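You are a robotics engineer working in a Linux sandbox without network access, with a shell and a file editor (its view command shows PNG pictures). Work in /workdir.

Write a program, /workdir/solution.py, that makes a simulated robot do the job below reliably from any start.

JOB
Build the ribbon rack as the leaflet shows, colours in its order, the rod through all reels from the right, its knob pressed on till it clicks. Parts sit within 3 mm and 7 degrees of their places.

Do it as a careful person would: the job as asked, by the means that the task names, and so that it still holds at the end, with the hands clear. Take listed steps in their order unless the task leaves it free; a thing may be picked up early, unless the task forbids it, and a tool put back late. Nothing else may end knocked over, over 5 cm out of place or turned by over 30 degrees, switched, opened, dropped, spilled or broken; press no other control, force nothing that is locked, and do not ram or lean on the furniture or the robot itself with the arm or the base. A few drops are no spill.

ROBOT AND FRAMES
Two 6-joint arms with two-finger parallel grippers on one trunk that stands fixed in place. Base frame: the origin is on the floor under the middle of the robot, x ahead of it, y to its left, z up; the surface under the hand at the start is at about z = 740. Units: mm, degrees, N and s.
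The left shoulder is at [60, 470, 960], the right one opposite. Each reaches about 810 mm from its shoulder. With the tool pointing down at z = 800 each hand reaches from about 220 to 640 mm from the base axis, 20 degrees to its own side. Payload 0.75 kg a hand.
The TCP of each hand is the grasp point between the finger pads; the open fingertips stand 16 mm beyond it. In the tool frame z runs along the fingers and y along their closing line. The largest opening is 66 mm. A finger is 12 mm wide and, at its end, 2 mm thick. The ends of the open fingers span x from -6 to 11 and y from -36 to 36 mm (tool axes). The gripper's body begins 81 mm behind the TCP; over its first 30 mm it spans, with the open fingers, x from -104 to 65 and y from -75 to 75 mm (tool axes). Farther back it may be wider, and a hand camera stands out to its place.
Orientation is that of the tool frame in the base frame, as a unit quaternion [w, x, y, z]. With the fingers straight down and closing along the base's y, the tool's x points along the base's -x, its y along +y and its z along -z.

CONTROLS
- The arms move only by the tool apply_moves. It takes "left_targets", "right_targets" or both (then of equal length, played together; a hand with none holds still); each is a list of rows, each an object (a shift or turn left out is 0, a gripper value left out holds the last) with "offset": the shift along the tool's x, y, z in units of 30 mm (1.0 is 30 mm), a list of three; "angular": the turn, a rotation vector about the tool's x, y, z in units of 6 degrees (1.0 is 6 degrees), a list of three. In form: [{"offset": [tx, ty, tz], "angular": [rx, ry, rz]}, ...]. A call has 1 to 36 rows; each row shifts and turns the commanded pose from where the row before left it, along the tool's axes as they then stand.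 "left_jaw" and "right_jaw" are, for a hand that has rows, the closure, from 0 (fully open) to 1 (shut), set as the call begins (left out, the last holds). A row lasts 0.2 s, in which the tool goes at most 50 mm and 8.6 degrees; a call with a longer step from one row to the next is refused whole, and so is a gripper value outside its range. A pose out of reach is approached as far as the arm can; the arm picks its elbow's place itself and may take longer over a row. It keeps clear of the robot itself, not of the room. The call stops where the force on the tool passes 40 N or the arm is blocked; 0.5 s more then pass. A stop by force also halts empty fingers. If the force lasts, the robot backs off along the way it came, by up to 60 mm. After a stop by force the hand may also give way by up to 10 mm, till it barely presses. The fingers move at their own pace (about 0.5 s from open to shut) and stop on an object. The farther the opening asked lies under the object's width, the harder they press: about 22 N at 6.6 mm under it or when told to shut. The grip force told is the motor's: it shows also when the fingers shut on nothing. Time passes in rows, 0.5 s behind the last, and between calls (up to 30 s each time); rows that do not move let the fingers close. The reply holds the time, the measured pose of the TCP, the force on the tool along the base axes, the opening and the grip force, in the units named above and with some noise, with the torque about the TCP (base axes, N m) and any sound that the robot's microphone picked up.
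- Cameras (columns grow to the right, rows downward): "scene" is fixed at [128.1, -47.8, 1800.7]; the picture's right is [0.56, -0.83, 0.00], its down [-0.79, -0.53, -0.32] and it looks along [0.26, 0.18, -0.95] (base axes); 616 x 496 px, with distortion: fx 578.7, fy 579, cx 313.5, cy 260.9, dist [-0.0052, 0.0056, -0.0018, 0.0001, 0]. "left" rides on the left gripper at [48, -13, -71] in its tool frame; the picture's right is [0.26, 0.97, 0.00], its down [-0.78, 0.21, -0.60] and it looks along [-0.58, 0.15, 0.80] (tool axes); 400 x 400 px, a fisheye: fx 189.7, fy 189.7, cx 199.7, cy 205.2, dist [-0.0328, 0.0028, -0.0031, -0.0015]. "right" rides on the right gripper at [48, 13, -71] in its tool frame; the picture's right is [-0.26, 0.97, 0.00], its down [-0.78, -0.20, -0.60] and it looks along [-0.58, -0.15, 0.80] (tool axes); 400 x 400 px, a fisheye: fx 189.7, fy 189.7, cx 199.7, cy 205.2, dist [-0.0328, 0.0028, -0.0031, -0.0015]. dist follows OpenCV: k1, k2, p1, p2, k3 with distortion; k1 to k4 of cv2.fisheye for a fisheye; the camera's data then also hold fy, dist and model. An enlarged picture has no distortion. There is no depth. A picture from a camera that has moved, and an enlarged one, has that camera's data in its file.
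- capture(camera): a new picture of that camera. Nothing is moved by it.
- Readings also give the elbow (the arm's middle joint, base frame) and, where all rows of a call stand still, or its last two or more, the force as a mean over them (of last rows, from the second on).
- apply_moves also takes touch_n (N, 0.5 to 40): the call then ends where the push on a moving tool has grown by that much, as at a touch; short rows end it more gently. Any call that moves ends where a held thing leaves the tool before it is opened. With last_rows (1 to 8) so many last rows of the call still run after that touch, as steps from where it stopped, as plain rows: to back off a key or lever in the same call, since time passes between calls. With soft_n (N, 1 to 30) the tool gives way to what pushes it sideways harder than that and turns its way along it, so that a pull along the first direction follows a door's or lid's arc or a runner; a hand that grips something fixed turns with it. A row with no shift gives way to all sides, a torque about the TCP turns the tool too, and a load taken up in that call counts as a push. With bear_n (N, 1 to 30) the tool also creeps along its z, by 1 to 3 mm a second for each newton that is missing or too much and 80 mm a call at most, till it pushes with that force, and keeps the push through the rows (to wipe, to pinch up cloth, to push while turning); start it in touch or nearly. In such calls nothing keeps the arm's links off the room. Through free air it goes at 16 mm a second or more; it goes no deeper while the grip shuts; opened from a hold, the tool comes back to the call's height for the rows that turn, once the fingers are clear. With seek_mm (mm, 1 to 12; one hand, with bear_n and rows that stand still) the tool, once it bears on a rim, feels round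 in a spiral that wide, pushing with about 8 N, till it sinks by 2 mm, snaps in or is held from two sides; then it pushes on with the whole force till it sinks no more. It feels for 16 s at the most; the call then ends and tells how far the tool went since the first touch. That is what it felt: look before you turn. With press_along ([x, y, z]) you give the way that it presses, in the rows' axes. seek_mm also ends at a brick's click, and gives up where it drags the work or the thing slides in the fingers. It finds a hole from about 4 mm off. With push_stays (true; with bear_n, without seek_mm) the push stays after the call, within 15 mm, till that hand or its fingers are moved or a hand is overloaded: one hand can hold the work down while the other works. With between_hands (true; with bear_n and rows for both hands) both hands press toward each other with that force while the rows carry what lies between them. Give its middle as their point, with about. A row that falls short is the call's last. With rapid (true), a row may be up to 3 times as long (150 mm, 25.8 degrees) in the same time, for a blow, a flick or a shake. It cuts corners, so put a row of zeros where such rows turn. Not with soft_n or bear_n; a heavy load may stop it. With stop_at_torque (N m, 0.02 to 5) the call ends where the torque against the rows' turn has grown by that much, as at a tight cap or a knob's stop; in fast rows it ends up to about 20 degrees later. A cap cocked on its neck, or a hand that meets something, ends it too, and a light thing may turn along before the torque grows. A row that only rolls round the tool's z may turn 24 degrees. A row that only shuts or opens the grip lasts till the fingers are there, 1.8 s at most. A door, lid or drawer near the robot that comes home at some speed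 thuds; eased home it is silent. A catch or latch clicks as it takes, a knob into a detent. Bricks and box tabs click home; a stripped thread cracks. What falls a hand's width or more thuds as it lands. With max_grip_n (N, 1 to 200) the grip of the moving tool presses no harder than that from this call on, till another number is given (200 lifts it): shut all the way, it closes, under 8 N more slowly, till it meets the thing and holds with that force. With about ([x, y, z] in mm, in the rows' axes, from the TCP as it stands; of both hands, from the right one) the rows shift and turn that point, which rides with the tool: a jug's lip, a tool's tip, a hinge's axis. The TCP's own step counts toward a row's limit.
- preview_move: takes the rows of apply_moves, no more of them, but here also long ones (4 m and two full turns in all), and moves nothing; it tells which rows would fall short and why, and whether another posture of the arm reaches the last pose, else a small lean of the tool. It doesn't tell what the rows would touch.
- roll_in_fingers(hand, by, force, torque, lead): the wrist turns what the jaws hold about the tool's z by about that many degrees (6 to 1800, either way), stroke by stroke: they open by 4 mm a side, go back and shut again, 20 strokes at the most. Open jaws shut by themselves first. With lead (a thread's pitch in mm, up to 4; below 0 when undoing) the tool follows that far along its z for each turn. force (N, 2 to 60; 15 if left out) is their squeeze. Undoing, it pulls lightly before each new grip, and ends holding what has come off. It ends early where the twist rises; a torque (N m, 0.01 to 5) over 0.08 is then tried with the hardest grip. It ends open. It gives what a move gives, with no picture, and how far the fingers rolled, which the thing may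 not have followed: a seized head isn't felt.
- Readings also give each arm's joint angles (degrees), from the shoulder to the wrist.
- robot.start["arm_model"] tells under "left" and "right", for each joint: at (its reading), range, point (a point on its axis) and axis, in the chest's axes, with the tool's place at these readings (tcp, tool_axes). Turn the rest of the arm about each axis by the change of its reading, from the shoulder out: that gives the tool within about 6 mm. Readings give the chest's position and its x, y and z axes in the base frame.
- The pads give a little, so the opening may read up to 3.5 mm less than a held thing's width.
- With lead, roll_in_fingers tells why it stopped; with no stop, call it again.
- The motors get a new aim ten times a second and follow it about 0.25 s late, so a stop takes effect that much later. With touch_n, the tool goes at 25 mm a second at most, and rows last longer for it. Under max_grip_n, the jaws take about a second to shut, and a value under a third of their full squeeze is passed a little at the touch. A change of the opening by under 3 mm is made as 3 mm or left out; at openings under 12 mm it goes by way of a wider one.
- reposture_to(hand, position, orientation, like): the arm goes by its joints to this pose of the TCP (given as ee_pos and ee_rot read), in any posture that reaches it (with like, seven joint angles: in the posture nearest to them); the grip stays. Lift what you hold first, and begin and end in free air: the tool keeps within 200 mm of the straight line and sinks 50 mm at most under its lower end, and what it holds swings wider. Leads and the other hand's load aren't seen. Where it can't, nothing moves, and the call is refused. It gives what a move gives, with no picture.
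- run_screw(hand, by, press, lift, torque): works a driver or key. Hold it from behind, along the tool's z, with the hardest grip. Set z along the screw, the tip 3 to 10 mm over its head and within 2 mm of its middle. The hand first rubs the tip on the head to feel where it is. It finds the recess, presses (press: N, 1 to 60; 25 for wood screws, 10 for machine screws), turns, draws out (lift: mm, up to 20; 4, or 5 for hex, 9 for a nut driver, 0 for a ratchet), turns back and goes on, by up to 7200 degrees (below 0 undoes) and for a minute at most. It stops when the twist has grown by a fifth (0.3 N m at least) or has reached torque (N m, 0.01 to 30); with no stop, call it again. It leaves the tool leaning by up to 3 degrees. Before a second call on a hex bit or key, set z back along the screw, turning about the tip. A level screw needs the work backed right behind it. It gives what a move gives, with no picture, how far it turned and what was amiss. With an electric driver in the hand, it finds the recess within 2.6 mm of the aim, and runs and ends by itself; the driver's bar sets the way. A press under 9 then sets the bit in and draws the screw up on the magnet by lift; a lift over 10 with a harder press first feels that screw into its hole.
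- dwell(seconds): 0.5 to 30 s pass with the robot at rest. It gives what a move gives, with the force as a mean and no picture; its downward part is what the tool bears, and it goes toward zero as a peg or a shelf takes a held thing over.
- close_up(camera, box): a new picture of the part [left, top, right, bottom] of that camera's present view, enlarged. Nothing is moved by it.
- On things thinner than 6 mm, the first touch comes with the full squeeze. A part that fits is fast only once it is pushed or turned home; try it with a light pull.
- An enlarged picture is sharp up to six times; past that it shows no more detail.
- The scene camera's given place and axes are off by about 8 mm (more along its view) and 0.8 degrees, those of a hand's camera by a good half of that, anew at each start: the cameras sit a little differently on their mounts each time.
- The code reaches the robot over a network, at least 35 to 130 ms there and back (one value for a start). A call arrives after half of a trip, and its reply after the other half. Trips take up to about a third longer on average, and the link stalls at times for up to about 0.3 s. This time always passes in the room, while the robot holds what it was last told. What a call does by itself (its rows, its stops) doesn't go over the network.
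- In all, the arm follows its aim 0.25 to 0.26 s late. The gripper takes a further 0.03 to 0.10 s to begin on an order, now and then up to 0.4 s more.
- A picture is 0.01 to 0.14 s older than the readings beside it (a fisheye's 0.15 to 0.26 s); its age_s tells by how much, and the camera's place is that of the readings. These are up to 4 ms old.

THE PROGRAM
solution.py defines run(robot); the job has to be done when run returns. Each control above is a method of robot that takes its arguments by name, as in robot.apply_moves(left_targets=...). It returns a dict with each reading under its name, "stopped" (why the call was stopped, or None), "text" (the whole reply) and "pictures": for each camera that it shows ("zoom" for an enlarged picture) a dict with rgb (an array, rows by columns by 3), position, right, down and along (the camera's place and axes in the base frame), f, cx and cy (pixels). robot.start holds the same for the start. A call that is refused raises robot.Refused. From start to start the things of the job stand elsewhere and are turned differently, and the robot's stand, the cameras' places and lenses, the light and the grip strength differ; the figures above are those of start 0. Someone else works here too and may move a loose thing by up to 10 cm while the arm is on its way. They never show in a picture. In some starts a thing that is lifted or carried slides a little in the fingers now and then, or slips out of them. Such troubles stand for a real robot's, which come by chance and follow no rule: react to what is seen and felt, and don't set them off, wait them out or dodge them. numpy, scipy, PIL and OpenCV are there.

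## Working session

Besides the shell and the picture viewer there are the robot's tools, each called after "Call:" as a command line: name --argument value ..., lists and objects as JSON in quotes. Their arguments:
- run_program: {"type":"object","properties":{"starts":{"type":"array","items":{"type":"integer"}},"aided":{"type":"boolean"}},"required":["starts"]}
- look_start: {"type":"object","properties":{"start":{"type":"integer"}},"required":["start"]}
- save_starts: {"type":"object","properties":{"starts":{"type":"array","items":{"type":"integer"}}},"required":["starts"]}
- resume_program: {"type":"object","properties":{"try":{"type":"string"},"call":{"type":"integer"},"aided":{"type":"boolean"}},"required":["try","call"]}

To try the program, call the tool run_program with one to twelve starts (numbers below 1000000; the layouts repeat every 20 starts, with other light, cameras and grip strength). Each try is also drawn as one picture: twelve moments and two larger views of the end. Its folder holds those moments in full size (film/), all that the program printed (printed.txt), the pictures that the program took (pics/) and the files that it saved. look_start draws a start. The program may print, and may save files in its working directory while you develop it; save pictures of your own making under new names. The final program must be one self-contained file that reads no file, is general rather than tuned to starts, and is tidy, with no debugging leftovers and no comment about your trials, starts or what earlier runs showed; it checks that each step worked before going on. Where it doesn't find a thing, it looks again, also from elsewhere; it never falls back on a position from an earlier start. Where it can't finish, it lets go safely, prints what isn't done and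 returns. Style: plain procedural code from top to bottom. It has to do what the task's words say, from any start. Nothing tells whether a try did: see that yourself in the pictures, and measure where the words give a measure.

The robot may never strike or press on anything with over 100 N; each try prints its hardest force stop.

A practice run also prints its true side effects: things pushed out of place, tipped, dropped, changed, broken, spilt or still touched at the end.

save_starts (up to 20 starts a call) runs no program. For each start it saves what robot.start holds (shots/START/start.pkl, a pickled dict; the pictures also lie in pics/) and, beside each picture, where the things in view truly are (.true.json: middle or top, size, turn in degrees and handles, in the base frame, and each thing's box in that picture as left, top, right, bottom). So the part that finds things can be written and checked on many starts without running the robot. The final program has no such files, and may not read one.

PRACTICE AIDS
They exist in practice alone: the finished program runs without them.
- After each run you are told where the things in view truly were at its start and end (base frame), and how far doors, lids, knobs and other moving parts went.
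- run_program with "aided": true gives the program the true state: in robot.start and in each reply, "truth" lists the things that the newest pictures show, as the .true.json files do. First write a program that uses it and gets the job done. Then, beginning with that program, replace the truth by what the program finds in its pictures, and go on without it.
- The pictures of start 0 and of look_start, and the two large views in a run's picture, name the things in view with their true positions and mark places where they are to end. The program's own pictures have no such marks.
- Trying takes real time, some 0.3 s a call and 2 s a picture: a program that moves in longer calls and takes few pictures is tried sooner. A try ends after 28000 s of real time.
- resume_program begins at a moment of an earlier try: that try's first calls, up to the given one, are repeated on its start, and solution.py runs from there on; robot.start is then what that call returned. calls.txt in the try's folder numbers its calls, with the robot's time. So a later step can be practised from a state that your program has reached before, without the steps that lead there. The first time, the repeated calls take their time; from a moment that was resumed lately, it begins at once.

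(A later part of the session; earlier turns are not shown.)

```bash
cd /workdir/dev; cat src/move.py src/grip.py
```

```text
# ---------------------------------------------------------------- moving
# The joints sag under their load and stick until the command leads them by their friction, so
# each command carries that lead.

class Trouble(Exception):
    """A step did not go as planned."""


def lead_of(hand, q):
    """The lead (radians) that each joint needs against its load, and against its friction."""
    T, points, axes = chain(hand, q)
    weights = [(2, (points[1] + points[2]) / 2, 7.8), (4, (points[2] + points[3]) / 2, 7.8),
               (6, points[3] + 80 * T[:3, 2], 6.9)]
    load = sum(np.sum(np.cross(at - points, -EZ * newtons) * axes, axis=1) * (np.arange(6) < last)
               for last, at, newtons in weights) / 1000
    sag = -load * [0, 0.162, 0.14, 0.8, 0.45, 0]
    friction = np.array([0.06, 0.1, 0.1, 0.16, 0.16, 0.16]) + np.abs(load) * [0, 0.095, 0.11, 0, 0, 0]
    return np.radians(sag), np.radians(friction)


def reading_for(w, hand, T):
    """The joint readings at which the tool truly has the pose T."""
    return joints_for(hand, T @ inv(w["value"][hand]))[0] - w["value"][hand + " joints"]


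def room_at(hand, T):
    """How many mm of reach are left at a tool pose; below 0 where it is out of reach."""
    q, left = joints_for(hand, T)
    inside = np.degrees(np.minimum(q - JOINT_RANGE[:, 0], JOINT_RANGE[:, 1] - q)) - [6, 4, 8, 8, 6, 12]
    return min(left - 3, 3 * inside[[0, 1, 3, 4, 5]].min(), 3 * (np.degrees(q[4]) - 15), 3 * (168 - np.degrees(q[2])))


def rows_through(w, hand, aims):
    rows = []
    for T in aims:
        d = six(inv(w["aim"][hand]) @ T)
        n = int(max(np.linalg.norm(d[:3]) / 48, np.degrees(np.linalg.norm(d[3:])) / 8.3)) + 1
        start = w["aim"][hand]
        for k in range(1, n + 1):
            step = six(inv(w["aim"][hand]) @ start @ small(d * k / n))
            rows.append({"offset": (step[:3] / 30).tolist(), "angular": (np.degrees(step[3:]) / 6).tolist()})
            w["aim"][hand] = w["aim"][hand] @ small(step)
    return rows


def anchor(w, hand):
    """Commands the pose that the hand has, so that the commanded pose is known again."""
    q = w["joints"][hand] + lead_of(hand, w["joints"][hand])[0]
    T = chain(hand, q)[0]
    try:
        take_reply(w, w["robot"].reposture_to(hand=hand, position=T[:3, 3].tolist(), orientation=to_quat(T[:3, :3]),
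                                              like=w["reply"][hand + "_joint angles"]))
    except w["robot"].Refused:
        T = w["read"][hand]
    w["aim"][hand] = T


def command(w, joints, **options):
    """Plays lists of commanded joint angles, one list for each hand that moves."""
    rows = {hand: rows_through(w, hand, [chain(hand, q)[0] for q in qs]) for hand, qs in joints.items()}
    count = max(len(r) for r in rows.values())
    for first in range(0, count, 36):
        targets = {hand + "_targets": (r + [{"offset": [0, 0, 0]}] * count)[first:min(first + 36, count)]
                   for hand, r in rows.items()}
        take_reply(w, w["robot"].apply_moves(**targets, **options))
        why = w["reply"]["stopped"]
        if why:
            for hand in joints:
                anchor(w, hand)
            raise Trouble(why)


def commanded(w, hand):
    return joints_for(hand, w["aim"][hand])[0]


def led(w, hand, path):
    """Commands that take the joints along a path of readings."""
    last, result = w["joints"][hand], []
    sag, friction = lead_of(hand, last)
    strain = np.clip((commanded(w, hand) - last - sag) / friction, -1, 1)
    for q in path:
        sag, friction = lead_of(hand, q)
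        strain = np.clip(strain + (q - last) / np.radians(0.06), -1, 1)
        result.append(q + sag + strain * friction)
        last = q
    return result


def glide(hand, start, goal, stride):
    """Tool poses from one to another. In a wide swing the wrist goes straight and its joints turn evenly."""
    qa, qb = joints_for(hand, start)[0], joints_for(hand, goal)[0]
    twist = rotvec(start[:3, :3].T @ goal[:3, :3])
    swing = max(np.abs(qb - qa)[3:].max(), np.linalg.norm(twist))
    n = int(max(np.linalg.norm(goal[:3, 3] - start[:3, 3]) / stride, np.degrees(swing) / 7.5)) + 1
    poses = []
    for s in np.arange(1, n + 1) / n:
        T = pose(start[:3, 3] + s * (goal[:3, 3] - start[:3, 3]), start[:3, :3] @ rot(s * twist))
        if swing > 0.8:
            T[:3, :3] = chain(hand, qa + s * (qb - qa))[0][:3, :3]
            T[:2, 3] += HAND * (T[:2, 2] - start[:2, 2] - s * (goal[:2, 2] - start[:2, 2]))
        poses.append(T)
    return poses


def track(hand, start, goals, stride):
    """Tool poses, one a row, through the goals, with a pause at each."""
    poses = []
    for goal in goals:
        poses += glide(hand, poses[-1] if poses else start, goal, stride) + [goal]
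    return poses


def jaw_option(hand, width):
    return {} if width is None else {hand + "_jaw": float(np.clip(1 - width / 66, 0, 1))}


def follow(w, hand, poses, width=None):
    if min(room_at(hand, T) for T in poses) < min(-2, room_at(hand, where(w, hand))):
        raise Trouble("a place is out of the %s hand's reach" % hand)
    command(w, {hand: led(w, hand, [reading_for(w, hand, T) for T in poses])}, **jaw_option(hand, width))


def move(w, hand, goals, speed=60.0, width=None):
    follow(w, hand, track(hand, where(w, hand), goals, 0.2 * speed), width)


def set_jaw(w, hand, width):
    command(w, {hand: [commanded(w, hand)] * 4}, **jaw_option(hand, width))


def raised(T, mm):
    return shift(z=mm) @ T


def drawn_in(hand, T):
    """The pose, moved level towards the shoulder as far as its reach asks for."""
    inward = unit((SHOULDER[hand] - T[:3, 3] + HAND * T[:3, 2]) * [1, 1, 0])
    while -150 < joints_for(hand, T)[1] < 8:
        T = pose(2 * inward) @ T
    return T


def lifted(hand, T, mm):
    """The pose raised by so many mm, or by as many as the arm allows."""
    poses = (drawn_in(hand, raised(T, z)) for z in np.linspace(mm, 0, 12))
    return next((U for U in poses if room_at(hand, U) > 0), T)


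def travel(w, hand, goal, width=None, margin=16.0):
    """Goes to a pose in free air, no higher than the things on the way ask for."""
    start, others = where(w, hand), in_the_way(w, hand)
    wide = max(opening(w, hand), width or 0)

    def free(T):
        bodies = load_of(w, hand, T, wide)
        return min(gap(bodies, others, margin), over_table(bodies))

    limits, best = (free(start) - 1.5, free(goal) - 1.5), (-np.inf, None)
    for rise in (0, 12, 25, 40, 55, 70, 90, 115, 145):
        level = max(start[2, 3], goal[2, 3]) + rise
        vias = [lifted(hand, T, level - T[2, 3]) for T in (start, goal)]
        poses = track(hand, start, [T for T, end in zip(vias, (start, goal)) if T[2, 3] > end[2, 3] + 1] + [goal], 30)
        worst = min(room_at(hand, T) for T in poses) - min(0, room_at(hand, start))
        for a, b in zip([start] + poses, poses):
            for T in glide(hand, a, b, 10):
                need = min(limit + 0.5 * np.linalg.norm(T[:2, 3] - end[:2, 3]) for limit, end in zip(limits, (start, goal)))
                worst = min(worst, free(T) - min(need, margin - 1))
            if worst < best[0]:
                break
        if worst > best[0]:
            best = (worst, poses)
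        if worst >= 0:
            break
    if best[0] < -8:
        raise Trouble("the %s hand has no free way" % hand)
    follow(w, hand, best[1], width)


def miss(w, hand, goal, point):
    """How far a point of the tool is from where it is at the goal (mm), and the turn left (radians)."""
    here = where(w, hand)
    return apply(goal, point) - apply(here, point), rotvec(goal[:3, :3] @ here[:3, :3].T)


def settle(w, hand, goal, frame, limits, point=PINCH, degrees=1.2, tries=8):
    """Works a point of the tool to within limits (mm along a frame's axes) of its goal, in small steps
    of as few joints as will do. The wrist, which moves in jumps, is left alone while it can be."""
    scale = frame[:3, :3].T / np.array(limits, float)[:, None]
    for left in range(tries, -1, -1):
        off, twist = miss(w, hand, goal, point)
        turned = np.degrees(np.linalg.norm(twist)) > degrees
        if np.abs(scale @ off).max() < 1 and not turned:
            return True
        if not left:
            return False
        q = w["joints"][hand]
        T, points, axes = chain(hand, q)
        levers = np.cross(axes, apply(T, point) - points)
        step = np.zeros(6)
        if turned:
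            step = reading_for(w, hand, goal) - q
            step[np.abs(step) < np.radians([0.04, 0.1, 0.1, 0.25, 0.25, 0.25])] = 0
        else:
            for group in ([0], [2], [0, 2], [1], [0, 1], [1, 2], [0, 1, 2]):
                A = scale @ levers[group].T
                amounts = np.linalg.solve(A.T @ A + 2e3 * np.eye(len(group)), A.T @ scale @ off)
                if np.abs(scale @ off - A @ amounts).max() < 0.7 or len(group) == 3:
                    step[group] = amounts
                    break
        sag, friction = lead_of(hand, q)
        aim, way = commanded(w, hand), np.sign(step)
        strain = np.maximum(way * (aim - q - sag), 0.7 * friction)
        command(w, {hand: [np.where(way != 0, q + sag + way * strain + 0.75 * step, aim)] * 2})


# ---------------------------------------------------------------- gripping
# A grip is the tool's pose in the frame of a thing. A span is the thing's thickness between the
# fingers, and how far they open to take it.

SPANS = {"base": (42, 58), "end": (9, 25), "divider": (4, 20), "reel": (55, 66), "rod": (24, 42), "knob": (24, 44),
         "bar": (12, 25)}
EDGEWISE = {"end": (7.5, 14.5), "divider": (60, 66)}
SHAFT = (8, 22)
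GRIP_SLIP = spread_of([0.8, 0.2, 0.8], [0.6, 2.5, 0.6])
ROLLS = [turn(EX, a) for a in range(0, 360, 10)]
FLIPS = [shift(), turn(EZ, 180)]
SYMMETRY = {"end": [shift()], "divider": FLIPS, "rod": ROLLS, "knob": ROLLS,
            "reel": [F @ R for F in FLIPS for R in ROLLS], "bar": [F @ R for F in FLIPS for R in ROLLS[::9]]}


def tool_turn(yaw, tilt):
    """The tool pointing down and then tipped towards yaw; the camera is on the side it is tipped away from."""
    return turn(EZ, yaw) @ turn(EY, 180 - tilt)


def grip_at(point, yaw, tilt):
    return shift(*point) @ tool_turn(yaw, tilt) @ shift(*-PINCH)


def span(name, grip):
    kind = kind_of(name)
    if kind == "rod" and apply(grip, PINCH)[0] < -12:
        return SHAFT
    return EDGEWISE[kind] if kind in EDGEWISE and abs(grip[0, 1]) < 0.7 else SPANS[kind]


def above(T, mm):
    """A tool pose backed off from what lies between its fingers, as nearly upwards as they allow."""
    up = EZ - T[2, 1] * T[:3, 1]
    return pose(mm * unit(up - (1 - np.linalg.norm(up)) * T[:3, 2])) @ T


def lost(w, name):
    """Notes that a thing has to be looked for, and returns the trouble to raise."""
    forget(w, name)
    w["lost"].append(name)
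    return Trouble("the %s is not where it was" % name)


def look(w, hand, points, names, margin=0.08):
    """Takes a picture of some points and tells which of the things named it shows."""
    view = snap(w, hand, points, margin)
    return [observe(w, hand, view, name) for name in names]


def expect(w, hand, points, names, margin=0.08):
    """Takes a picture that has to show the last thing named; the first, which bears the others, may have slid.
    Else the first that it lacks is lost."""
    view = snap(w, hand, points, margin)
    for least in (0.35, 0.45):
        seen = [observe(w, hand, view, name, least) for name in names]
        if seen[-1]:
            return view
        jostle(w, names[0], 6, 2)
    raise lost(w, names[seen.index(False)])


def blocking(w, hand, T):
    """The share of the table that an arm hides from the scene camera."""
    joints = np.vstack([chain(hand, joints_for(hand, T)[0])[1][1:4], T[:3, 3]])
    eye = where(w, "scene camera")[:3, 3]
    arm, rays = np.linspace(joints[:-1], joints[1:], 6).reshape(-1, 3) - eye, WORKTOP[::37] - eye
    return np.mean(np.linalg.norm(np.cross(rays[:, None], arm), axis=2).min(axis=1) < 75 * np.linalg.norm(rays, axis=1))


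def park(w, hand):
    """Takes a hand out of the way, unless it holds the rod."""
    outer, inner = (shift(x, y * SIDE[hand], 1060) @ tool_turn(yaw * SIDE[hand], 0) for x, y, yaw in ((215, 530, 20), (110, 270, -70)))
    goal = inner if blocking(w, hand, inner) < blocking(w, hand, outer) - 0.12 else outer
    if held(w, hand) != "rod" and np.linalg.norm((where(w, hand) - goal)[:3, 3]) > 60:
        travel(w, hand, goal, None if held(w, hand) else 66)


def stand_clear(w):
    for hand in SIDE:
        park(w, hand)


def viewpoints(w, hand, point, distance=125, also=()):
    """Free tool poses from which a hand's camera sees a point, the plainest postures first."""
    others = in_the_way(w, hand) + list(also)
    poses = [shift(*point) @ tool_turn(yaw, tilt) @ shift(-15, 0, -distance)
             for yaw in range(-180, 180, 20) for tilt in (-20, 0, 20, 40)]
    poses = [T for T in poses if min(room_at(hand, T), room_at(hand, raised(T, 30))) > 8 and gap(load_of(w, hand, T, 66), others) >= 30]
    return sorted(poses, key=lambda T: np.abs(joints_for(hand, T)[0] - [0, 0, 0, 0, 1.2, 0])[3:].sum())


def watch(w, hand, point, direction, also=(), distances=(135, 170)):
    """Takes a hand's camera to where it sees a point most nearly along a direction."""
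    poses = [T for distance in distances for T in viewpoints(w, hand, point, distance, also)]
    if not poses:
        raise Trouble("the %s hand has no place to look from" % hand)
    travel(w, hand, max(poses, key=lambda T: unit(point - apply(T, w["mount"][hand][:3, 3])) @ unit(direction)), 66)


def calibrate(w, hand):
    """Learns a hand's errors from its own fingers and from a large thing seen in several postures."""
    for name in ("base", "stand", "rest", "cradle"):
        poses, used = viewpoints(w, hand, where(w, name)[:3, 3] + 15 * EZ) if name in w["things"] else [], []
        if len(poses) > 5:
            break
    else:
        raise Trouble("the %s hand has nothing to take its bearings from" % hand)
    fingers = False
    for _ in range(4):
        wrists = [joints_for(hand, T)[0][3:] * [1.5, 2, 0.7] for T in poses]
        k = int(np.argmax([min((np.linalg.norm(q - u) for u in used), default=0) for q in wrists]))
        travel(w, hand, poses[k], 66, margin=30)
        used.append(wrists[k])
        tips = apply(where(w, hand), box_corners((0, 10), (-36, 36), (-15, 16)))
        fingers = fingers or observe(w, hand, snap(w, hand, tips, 0.08), hand, 0.62 - 0.06 * len(used))
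        expect(w, hand, corners_of(w, name), [name], 0.12)
    if not fingers:
        raise Trouble("the %s camera does not show the fingers" % hand)
    w["calibrated"].append(hand)


def ready(w, hand):
    """Gets the other hand out of the way. Tells whether this hand's errors were learnt before; if not, learns them."""
    park(w, other_hand(hand))
    if hand in w["calibrated"]:
        return True
    calibrate(w, hand)
    return False


def firm(w, hand, thickness):
    return max(1.0, thickness - 6) < opening(w, hand) < thickness + 4


def check_grip(w, hand):
    name = held(w, hand)
    if name and not firm(w, hand, span(name, inv(w["value"][name]))[0]):
        hang(w, name, None, where(w, name), spread_of(5, 5))
        lost(w, name)
        raise Trouble("the %s has slipped out of the fingers" % name)


def slip_of(w, name):
    """How a thing may shift between the fingers, in the thing's own frame."""
    A = seen_from(shift(*-PINCH) @ w["value"][name])
    return A @ GRIP_SLIP @ A.T


def see_held(w, camera, view, name):
    """Finds how a thing now sits in the fingers."""
    for size, least in ((0.5, 0.35 if kind_of(name) == "divider" else 0.45), (8, 0.35), (40, 0.4)):
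        loosen(w, name, size * slip_of(w, name))
        if observe(w, camera, view, name, least):
            return
    raise Trouble("the camera does not show the %s in the fingers" % name)


def grasp(w, hand, name, grip, limits=(1.5, 1.2, 1.5), twin=np.eye(4)):
    """Closes a hand on a thing. The twin is the turn, one that leaves the thing looking the same,
    in whose frame the grip is given."""
    thickness, width = span(name, grip)
    names = [w["parent"][name], name] if w["parent"][name] else [name]
    travel(w, hand, above(where(w, name) @ twin @ grip, 45), width)
    expect(w, hand, corners_of(w, name), names, 0.2)
    move(w, hand, [above(where(w, name) @ twin @ grip, mm) for mm in (33, 0)])
    look(w, hand, corners_of(w, name), names, 0.2)
    settle(w, hand, where(w, name) @ twin @ grip, where(w, hand), limits)
    set_jaw(w, hand, 0)
    if not firm(w, hand, thickness):
        raise lost(w, name)
    hang(w, name, hand, between(w, hand, name) @ twin, spread_of(0.5, 0.5))


def release(w, hand, T=None):
    """Lets a thing go, on the table at the pose T or else in the rack."""
    name = held(w, hand)
    width = span(name, inv(w["value"][name]))[1]
    if T is None:
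        hang(w, name, "base", between(w, "base", name), spread_of(1.5, 1.5))
    else:
        leave_at(w, name, T, 4, 3)
    set_jaw(w, hand, width)


def jostle(w, name, mm=1.0, degrees=0.6):
    """Allows for a thing having slid on the table."""
    loosen(w, name, upright_spread(where(w, name), mm, 0.02, 0.01, degrees))


def carrying(w, hand, T):
    """The tool pose at which the thing in a hand has the pose T."""
    return T @ inv(w["value"][held(w, hand)])


def ease(hand, T, width, others):
    """How well a hand gets to a pose among other things: 23 at best, below 0 where it is cramped."""
    if T[2, 2] > -0.45:
        return -1000.0
    room = min(room_at(hand, T), room_at(hand, above(T, 45)))
    if room < 0:
        return room - 100
    bodies = gripper(T, width)
    return min(room / 2, 8) + 3 * min(gap(bodies, others, 5), over_table(bodies[:4]) + 2, over_table(bodies[4:]) - 1) - 2 * abs(T[2, 1])


def easiest(hand, name, T, grip, others):
    """The ease of a grip on a thing at the pose T, and the twin that gives it."""
    width = span(name, grip)[1]
    return max(((ease(hand, T @ S @ grip, width, others), S) for S in SYMMETRY[kind_of(name)]), key=lambda option: option[0])
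```

```bash
cd /workdir/dev; cat src/find.py
```

```text
# ---------------------------------------------------------------- finding things
# A colour is its brightness and its two colour differences, each against the table's, and how far
# its brightness may stray.

COLOURS = {"pink": (0.08, 0.35, 0.06, 0.35), "wood": (-0.05, 0.21, 0.3, 0.6), "gold": (-0.2, 0.22, 0.42, 0.4),
           "brown": (-0.55, 0.31, 0.25, 0.3), "black": (-0.85, 0.02, 0, 0.35), "white": (0.3, 0.015, 0.04, 0.17),
           "grey": (0, 0, 0, 0.3), "red": (-0.4, 1.1, 0.3, 0.4), "yellow": (-0.05, 0.19, 0.77, 0.4),
           "green": (-0.34, -0.54, 0.11, 0.4), "blue": (-0.34, -0.33, -0.5, 0.4), "purple": (-0.23, 0.39, -0.31, 0.4)}
RIBBONS = ["red", "yellow", "green", "blue", "purple"]
COLOURS_OF = {"leaflet": ["white"], "base": ["pink"], "knob": ["black"], "bar": ["brown"], "rod": ["gold"], "reel": RIBBONS}
BACKGROUND = np.array([(x, y, TABLE) for x in range(550, 900, 10) for y in range(-300, 400, 10)])
STABLE = {"end": [shift(), turn(EY, 90), turn(EY, -90), turn(EX, 90), turn(EX, -90), turn(EX, 180)],
          "divider": [shift(), turn(EY, 90), turn(EX, 90)], "reel": [shift(), turn(EY, 90)],
          "knob": [turn(EY, 90), turn(EY, -90), shift()], "rod": [turn(EY, -2.6)]}


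def stable_lies(kind, step):
    """The ways in which a thing can lie on a level surface, with its middle at the origin."""
    yaws = np.arange(-130, -50, step) if kind == "leaflet" else np.arange(0, 360, step)
    return [turn(EZ, yaw) @ lie @ pose(-BODIES[kind]["centre"]) for lie in STABLE.get(kind, [shift()]) for yaw in yaws]


def tumbled_lies(kind):
    """The ways in which a fallen part can lean on other things."""
    most, step = (20, 8) if kind in ("rod", "bar") else (81, 18)
    return [turn(EZ, yaw) @ turn(EY, pitch) @ turn(EX, roll) @ pose(-BODIES[kind]["centre"])
            for pitch in np.arange(-most if kind in ("end", "knob", "rod") else 0, most + 1, step)
            for yaw in np.arange(0, 360, step / np.cos(np.radians(pitch)))
            for roll in (np.arange(0, 360, step) if kind in ("end", "divider") else [0])]


def against_table(view, back):
    """A picture's colours, taken against the table's."""
    pixels = project(view, apply(back, WORKTOP[::7]))
    inside = in_picture(view, pixels)
    seen = sample(view["layers"], pixels[None])[0, inside if inside.any() else ~inside]
    return view["layers"] - np.median(seen[seen[:, 0] >= np.percentile(seen[:, 0], 40)], axis=0)


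def likeness(layers, colours):
    """How much each pixel looks like one of the colours, from 0 to 1."""
    misfits = []
    for light, a, b, stray in (COLOURS[colour] for colour in colours):
        hue = 0.06 + 0.25 * np.hypot(a, b)
        misfits.append(np.sum(((layers - [light, a, b]) / [stray, hue, hue]) ** 2, axis=-1))
    return cv2.GaussianBlur((1 / (1 + np.min(misfits, axis=0) ** 2)).astype(np.float32), (0, 0), 1)


def relief(w):
    """How high the known things stand over each spot of the worktop."""
    top = np.zeros(len(WORKTOP))
    for name in set(w["things"]) - {held(w, hand) for hand in SIDE}:
        back = inv(where(w, name))
        for planes, _, _ in shape_of(name)["solids"]:
            rate = planes[:, :3] @ back[:3, 2]
            rate[np.abs(rate) < 1e-6] = 1e-6
            levels = -(apply(back, WORKTOP) @ planes[:, :3].T + planes[:, 3]) / rate
            high, low = levels[:, rate > 0].min(axis=1), levels[:, rate < 0].max(axis=1)
            top = np.where(high > low, np.maximum(top, high), top)
    return top.reshape(WORKTOP_CELLS)


def map_at(chart, points):
    """The values that a map of the worktop has under some points."""
    cells = np.rint((points[..., :2] - WORKTOP[0, :2]) / 5).astype(int)
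    return chart[np.clip(cells[..., 0], 0, chart.shape[0] - 1), np.clip(cells[..., 1], 0, chart.shape[1] - 1)]


def uncovered(view, back, bodies):
    """Which pixels show none of the bodies."""
    clear = np.ones(view["light"].shape, np.float32)
    for body, T in bodies:
        seen = apply(back @ T, body["skin"])
        seen = seen[seen[:, 2] > 0.3 * np.linalg.norm(seen, axis=1)]
        if len(seen) > 2:
            cv2.fillConvexPoly(clear, cv2.convexHull(project(view, seen).astype(np.int32)), 0)
    return clear


def unknown_edges(w, camera, view):
    """The edges in a picture that no known thing accounts for."""
    back, known = inv(where(w, camera + " camera")), np.zeros((8,) + view["light"].shape, np.uint8)
    for name in w["things"]:
        T = back @ where(w, name)
        points, tangents, _ = visible_edges(view, shape_of(name), T, screens(w, camera, name))
        pixels, normals, _ = linearise(view, T, points, tangents)
        for k in (-1, 0, 1):
            known[(direction_bins(normals) + k) % 8, *np.rint(pixels[:, ::-1].T).astype(int)] = 1
    return edge_maps(view, 5, [1 - cv2.dilate(layer, np.ones((5, 5), np.uint8)) for layer in known])


def cut_like(old, view):
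    """An older picture of a fixed camera, cut like a new one."""
    scale = view["f"] / old["f"]
    M = np.array([[scale, 0, view["cx"] - scale * old["cx"]], [0, scale, view["cy"] - scale * old["cy"]]])
    return prepare(dict(view, rgb=cv2.warpAffine(old["rgb"], M, view["light"].shape[::-1], borderMode=cv2.BORDER_REPLICATE)))


def clues_to(w, camera, view, name, colours):
    """Maps of a wide picture: where it has a thing's colours, and edges, that are new or not accounted for."""
    back = inv(where(w, camera + " camera"))
    layers, compared = against_table(view, back), camera == "scene" and "overview" in w
    hands = [load_of(w, hand, where(w, hand))[:len(FINGERS) if hand == camera else None] for hand in SIDE]
    clear = uncovered(view, back, standing(w, ("base", "leaflet")[:1 + compared]) + hands[0] + hands[1])
    shade, edges = likeness(layers, colours), unknown_edges(w, camera, view)
    if compared:
        old, elsewhere = cut_like(w["overview"], view), uncovered(view, back, [(body_of(name), w["surveyed"][name])])
        change = np.linalg.norm(layers - against_table(old, back), axis=2)
        shade *= 1 - elsewhere * np.clip(1 - change / 0.15, 0, 0.85)
        edges = np.maximum(edges - elsewhere * edge_maps(old, 5), 0)
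    return {"view": view, "back": back, "filling": shade * (0.35 + 0.65 * clear), "around": shade * clear, "edges": edges}


def probes(view, shape, T, count=48):
    """Points on the edges that a shape at T shows (with their directions in the picture), just inside
    its outline, and just outside."""
    eye = inv(T)[:3, 3]
    points, tangents, _ = outline(shape, eye)
    some = np.random.default_rng(0).permutation(len(points))[:8 * count]
    some = some[~hidden(points[some], eye, shape["solids"])]
    points, tangents = points[some], tangents[some]
    aside = np.cross(points - eye, tangents)
    aside *= np.resize([1, -1, 1.7, -1.7, 2.6, -2.6], len(aside))[:, None] / (np.linalg.norm(aside, axis=1, keepdims=True) + 1e-9)
    inner, outer = points + 3.5 * aside, points + 5.5 * aside
    inner = inner[hidden(2 * inner - eye, eye, shape["solids"], 0)]
    outer = outer[~hidden(2 * outer - eye, eye, shape["solids"], 4)]
    normals = linearise(view, T, points[:count], tangents[:count])[1]
    return points[:count], direction_bins(normals), inner[:count], outer[:count]


def mean_under(view, seen, image, *layer):
    """The mean of an image under each row of points (camera frame)."""
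    pixels = project(view, seen)
    inside = in_picture(view, pixels, 0)
    columns, rows = np.rint(np.moveaxis(pixels, 2, 0) * inside).astype(int)
    return (image[(*layer, rows, columns)] * inside).sum(axis=1) / np.maximum(inside.sum(axis=1), 0.7 * seen.shape[1] + 1)


def rating(clues, shape, lie, places):
    """How well a shape, in a lie at each of some neighbouring places, covers its colour and lies on edges."""
    view, back = clues["view"], clues["back"]
    T = back @ pose(places.mean(axis=0)) @ lie
    on, bins, inner, outer = probes(view, shape, T)
    on, inner, outer = (apply(back, places)[:, None] + apply(lie, p) @ back[:3, :3].T for p in (on, inner, outer))
    sizes = np.ptp(shape["corners"], axis=0)
    faces = sizes.prod() / sizes
    shown = np.abs(unit(inv(T)[:3, 3] - shape["corners"].mean(axis=0))) @ faces / np.linalg.norm(faces)
    colour = mean_under(view, inner, clues["filling"]) - 0.8 * mean_under(view, outer, clues["around"])
    return np.sqrt(shown) * colour * (0.2 + mean_under(view, on, clues["edges"], bins))


def colour_over(clues, spots, rise, image):
    return mean_under(clues["view"], apply(clues["back"], spots + np.outer(rise, EZ))[:, None], image)


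def likely_poses(clues, heights, shape, skin, lies, spots):
    """The poses, each a lie set down over a spot, that rate best, with their ratings."""
    rise = -apply(lies[0], skin)[:, 2].min() + map_at(heights, spots)
    spots = spots[colour_over(clues, spots, rise, cv2.dilate(cv2.blur(clues["filling"], (5, 5)), np.ones((9, 9)))) > 0.12]
    found, tiles = [], (spots[:, :2] - spots[:, :2].min(axis=0, initial=1e3)) // 200 @ [1, 10]
    for tile in np.unique(tiles):
        for lie in lies:
            places, feet = spots[tiles == tile], apply(lie, skin)
            places[:, 2] += (map_at(heights, places[:, None] + feet) - feet[:, 2]).max(axis=1)
            scores = rating(clues, shape, lie, places)
            found += [(scores[k], pose(places[k]) @ lie) for k in np.argsort(-scores)[:2]]
    return found


def blotches(clues, heights, size):
    """The spots round each of the three places that have most of the colour sought."""
    pixels = int(0.8 * size * clues["view"]["f"] / abs(inv(clues["back"])[2, 3] - TABLE))
    strength = colour_over(clues, WORKTOP, heights.ravel() + 10, cv2.blur(clues["filling"], (pixels, pixels)))
    for _ in range(3):
        far = np.linalg.norm(WORKTOP - WORKTOP[np.argmax(strength)], axis=1)
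        strength[far < 1.2 * size] = 0
        yield WORKTOP[far < 0.8 * size]


def unsteady(heights, body, T):
    """How far the middle of a body lies beyond all the points that bear it, and how deep it lies in things (mm)."""
    points = apply(T, body["skin"])
    over, under = (points[:, 2] - TABLE - map_at(grow(heights, np.ones((3, 3))), points) for grow in (cv2.dilate, cv2.erode))
    beyond = (points[over < 5] - apply(T, body["centre"]))[:, :2] @ ring(0, 0, 0, 1, 16)[:, 1:].T
    return max(0, beyond.min(axis=0, initial=30).max()) + np.clip(-under.min() - 5, 0, 30)


def best_pose(w, camera, view, name, parent, options, shape=None, aside=np.inf, doubt=lambda T: 0):
    """Tries a thing in several poses, each with its spread, and keeps the one that the picture shows best."""
    merits = []
    for T, spread in options:
        hang(w, name, parent, T, spread)
        fit = match(w, camera, view, name, shape, aside)
        merits.append(fit["match"] - 0.003 * np.linalg.slogdet(spread)[1] - doubt(where(w, camera + " camera") @ fit["pose"])
                      if fit else -np.inf)
    hang(w, name, parent, *options[int(np.argmax(merits))])


def guesses(clues, heights, name, shape, hints):
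    """Lists of poses to try a thing in, each with its spread: one list for each place, the likeliest first.
    Hints are the poses that it has had; a part that has them may also have tumbled."""
    kind, body = kind_of(name), body_of(name)
    size, loose = np.clip(np.linalg.norm(body["half"]), 33, 150), name in SEAT
    step, ground = 650 / size, BACKGROUND if kind == "leaflet" else WORKTOP
    skin = np.unique(np.vstack([shape["corners"], body["skin"][::5]]).round(1), axis=0) if loose else body["skin"][:8]
    options = [(score + 0.03, T, True) for score, T in likely_poses(clues, heights, shape, skin, stable_lies(kind, step), ground)]
    for spots in blotches(clues, heights, size) if hints else ():
        options += [(score * (1 - 0.004 * (apply(T, body["centre"])[2] - TABLE)), T, False)
                    for score, T in likely_poses(clues, heights, shape, skin, tumbled_lies(kind), spots)]
    options += [(0.11 + abs(rating(clues, shape, T, np.zeros((1, 3)))[0]), T, False) for T in hints]
    options = sorted((option for option in options if option[0] > 0.1), key=lambda option: -option[0])
    flip = pose(body["centre"]) @ turn(EZ, 180) @ pose(-body["centre"])
    while options:
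        middles = np.array([apply(clues["back"] @ T, body["centre"]) for _, T, _ in options])
        here, tries = np.linalg.norm(np.cross(middles, unit(middles[0])), axis=1) < max(40, 0.6 * size), []
        for (_, T, stable), near in zip(options, here):
            if near and len(tries) < (20 if loose else 8) and all(np.abs(apply(T - U, skin)).max() > max(9, 0.2 * size) for U, _ in tries):
                level = stable and name != "leaflet" and (over_table([(body, T)]) < 1 or name == "bar")
                tries += [(U, upright_spread(U, 60, *((0.3, 0.1) if level else (6, 1 if stable else 7)), 0.6 * step, body["centre"]))
                          for U in (T, T @ flip)[:1 if loose or name == "leaflet" else 2]]
        yield tries
        options = [option for option, near in zip(options, here) if not near]


def sightings(w, camera, name, shape, colours, hints):
    """Seeks a thing in a wide picture and checks the likeliest places in enlarged ones. Yields those that show it."""
    view = snap(w, camera, np.vstack([WORKTOP, BACKGROUND + 250 * EZ if name == "leaflet" else WORKTOP + 60 * EZ]), 0)
    for other in ("stand", "base", "rest"):
        if other in w["things"]:
            observe(w, camera, view, other, 0.45)
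    clues, heights, margin = clues_to(w, camera, view, name, colours), relief(w), 0.02 if camera == "scene" else 0.1

    def doubt(T):
        return 0.006 * unsteady(heights, body_of(name), T) - 0.3 * rating(clues, shape, T, np.zeros((1, 3)))[0] if name in SEAT else 0

    for _, tries in zip(range(6), guesses(clues, heights, name, shape, hints)):
        zoom = snap(w, camera, np.vstack([apply(T, shape["corners"]) for T, _ in tries]), margin)
        best_pose(w, camera, zoom, name, None, tries, shape, 8, doubt)
        if observe(w, camera, zoom, name, 0.45, shape, 8) and not any(
                np.linalg.norm(middle_of(w, other) - middle_of(w, name)) < 8 for other in w["things"] if other != name):
            zoom = snap(w, camera, apply(where(w, name), shape["corners"]), margin)
            if observe(w, camera, zoom, name, 0.45, shape):
                yield zoom
        forget(w, name)


def cameras(w, near, direction):
    """The scene camera, and then the free hands' cameras as they are taken over the table."""
    stand_clear(w)
    yield "scene"
    points = [np.array([x, y, TABLE]) for x in (290, 440) for y in (-330, -110, 110, 330)]
    for point in [near] + sorted(points, key=lambda point: np.linalg.norm(point - near)):
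        hand = "left" if point[1] > -20 else "right"
        if not held(w, hand) and viewpoints(w, hand, point, 210):
            park(w, other_hand(hand))
            watch(w, hand, point, direction, distances=(210,))
            yield hand


def confirm(w, name):
    """Looks at a fallen part from up to three sides. Tells whether it is there in two pictures."""
    point = middle_of(w, name)
    hand = max(SIDE, key=lambda hand: len(viewpoints(w, hand, point, 170)) * (not held(w, hand)))
    ready(w, hand)
    around = [other for other in ("stand", "base", "cradle", "rest") if np.linalg.norm(middle_of(w, other) - point) < 170]
    seen = []
    for yaw in yaw_of(where(w, name)) + np.array([45, 225, 135]):
        if seen.count(True) < 2 and seen.count(False) < 2:
            watch(w, hand, point, tool_turn(yaw, 38)[:3, 2])
            seen.append(look(w, hand, corners_of(w, name), around + [name], 0.25)[-1])
    return seen.count(True) == 2


def find(w, name):
    """Looks for a thing, with all that stands on it, until a camera shows it. Returns that camera and its picture."""
    load = [other for other in w["parent"] if w["parent"][other] == name]
    shape = joined([(shape_of(name), np.zeros(3))] + [(shape_of(other), w["value"][other][:3, 3]) for other in load])
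    colours = [c for other in [name] + load for c in w["colour"].get(other) or COLOURS_OF.get(kind_of(other), ["wood"])]
    hints = [where(w, name), w["surveyed"][name], where(w, "base") @ SEAT[name]] if name in SEAT and "surveyed" in w else []
    near = np.array([*middle_of(w, name)[:2], TABLE] if name in w["value"] else [370, 0, TABLE])
    forget(w, name)
    for camera in cameras(w, near, [1 if name == "leaflet" else 0.2, 0, -1]):
        for view in sightings(w, camera, name, shape, colours, hints):
            if not hints or confirm(w, name):
                w["things"] += load
                return camera, view
            stand_clear(w)
    raise Trouble("no camera shows the " + name)


def ribbons_at(w, camera, view, patches):
    """The ribbon colour of each of five patches of points in the room."""
    back = inv(where(w, camera + " camera"))
    hues = [sample(view["layers"], project(view, apply(back, patch))[None])[0, :, 1:] for patch in patches]
    fits = np.array([[np.mean(hue @ unit(COLOURS[colour][1:3]) > 0.85 * np.linalg.norm(hue, axis=1) + 0.02)
                      for colour in RIBBONS] for hue in hues])
    order = linear_sum_assignment(-fits)[1]
    if fits[np.arange(5), order].min() < 0.2:
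        raise Trouble("the ribbons' colours cannot be made out")
    return [RIBBONS[k] for k in order]


def map_table(w):
    """Maps how far each spot lies inside what is surely table: what looks like it, and what lies between the things."""
    view, back = w["overview"], inv(where(w, "scene camera"))
    bare = mean_under(view, apply(back, WORKTOP)[:, None], likeness(against_table(view, back), ["grey"])) > 0.3
    fence = ConvexHull(np.vstack([corners_of(w, name)[:, :2] for name in w["things"]])).equations
    table = bare | ((WORKTOP[:, :2] @ fence[:, :2].T + fence[:, 2]).max(axis=1) < 0)
    table = cv2.morphologyEx(table.reshape(WORKTOP_CELLS).astype(np.uint8), cv2.MORPH_CLOSE, np.ones((5, 5), np.uint8))
    w["table"] = 5 * cv2.distanceTransform(np.pad(table, 1), cv2.DIST_L2, 3)[1:-1, 1:-1]


def survey(w):
    """Finds all the things, and reads the order of the colours from the leaflet's view from above."""
    w["things"] = []
    camera, view = find(w, "leaflet")
    stripes = [[on_leaflet(66 + 18.4 * k + dx, up) for dx in (-2, 0, 2) for up in range(40, 62, 3)] for k in range(5)]
    order = ribbons_at(w, camera, view, apply(where(w, "leaflet"), stripes))
    in_slot, on_rails = spread_of([0.3, 0.7, 0.1], [0.1, 0.4, 0.3]), spread_of([1.5, 0.4, 0.3], [0.01, 0.5, 1])
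    for name, x in zip(("end 0", "divider 3", "divider 2", "divider 1", "divider 0", "end 1"), range(-100, 101, 40)):
        believe(w, name, shift(x, 0, 6), in_slot, "stand")
    places = [shift(x, 0, 38) for x in range(-108, 109, 54)]
    for name, T in zip(REELS, places):
        believe(w, name, T, on_rails, "cradle")
    believe(w, "rod", shift(70, 30, 20), spread_of([3, 2, 0.3], [0.01, 0.2, 1.5]), "rest")
    find(w, "base")
    camera, view = find(w, "stand")
    for name in ("end 0", "end 1"):
        best_pose(w, camera, view, name, "stand", [(w["value"][name] @ turn(EZ, a), in_slot) for a in (0, 180)])
    camera, view = find(w, "cradle")
    bands = [apply(where(w, "cradle") @ T, ring(0, 0, 0, 27.5, 48)[6:19]) for T in places]
    for colour, T in zip(ribbons_at(w, camera, view, bands), places):
        hang(w, REELS[order.index(colour)], "cradle", T, on_rails)
    w["colour"] = {name: [colour] for name, colour in zip(REELS, order)}
    camera, view = find(w, "rest")
    observe(w, camera, view, "rod")
    find(w, "bar")
    find(w, "knob")
    stand_clear(w)
    w["overview"] = snap(w, "scene", np.vstack([WORKTOP, WORKTOP + 60 * EZ]), 0)
    w["surveyed"] = {name: where(w, name) for name in w["things"]}
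    map_table(w)
```

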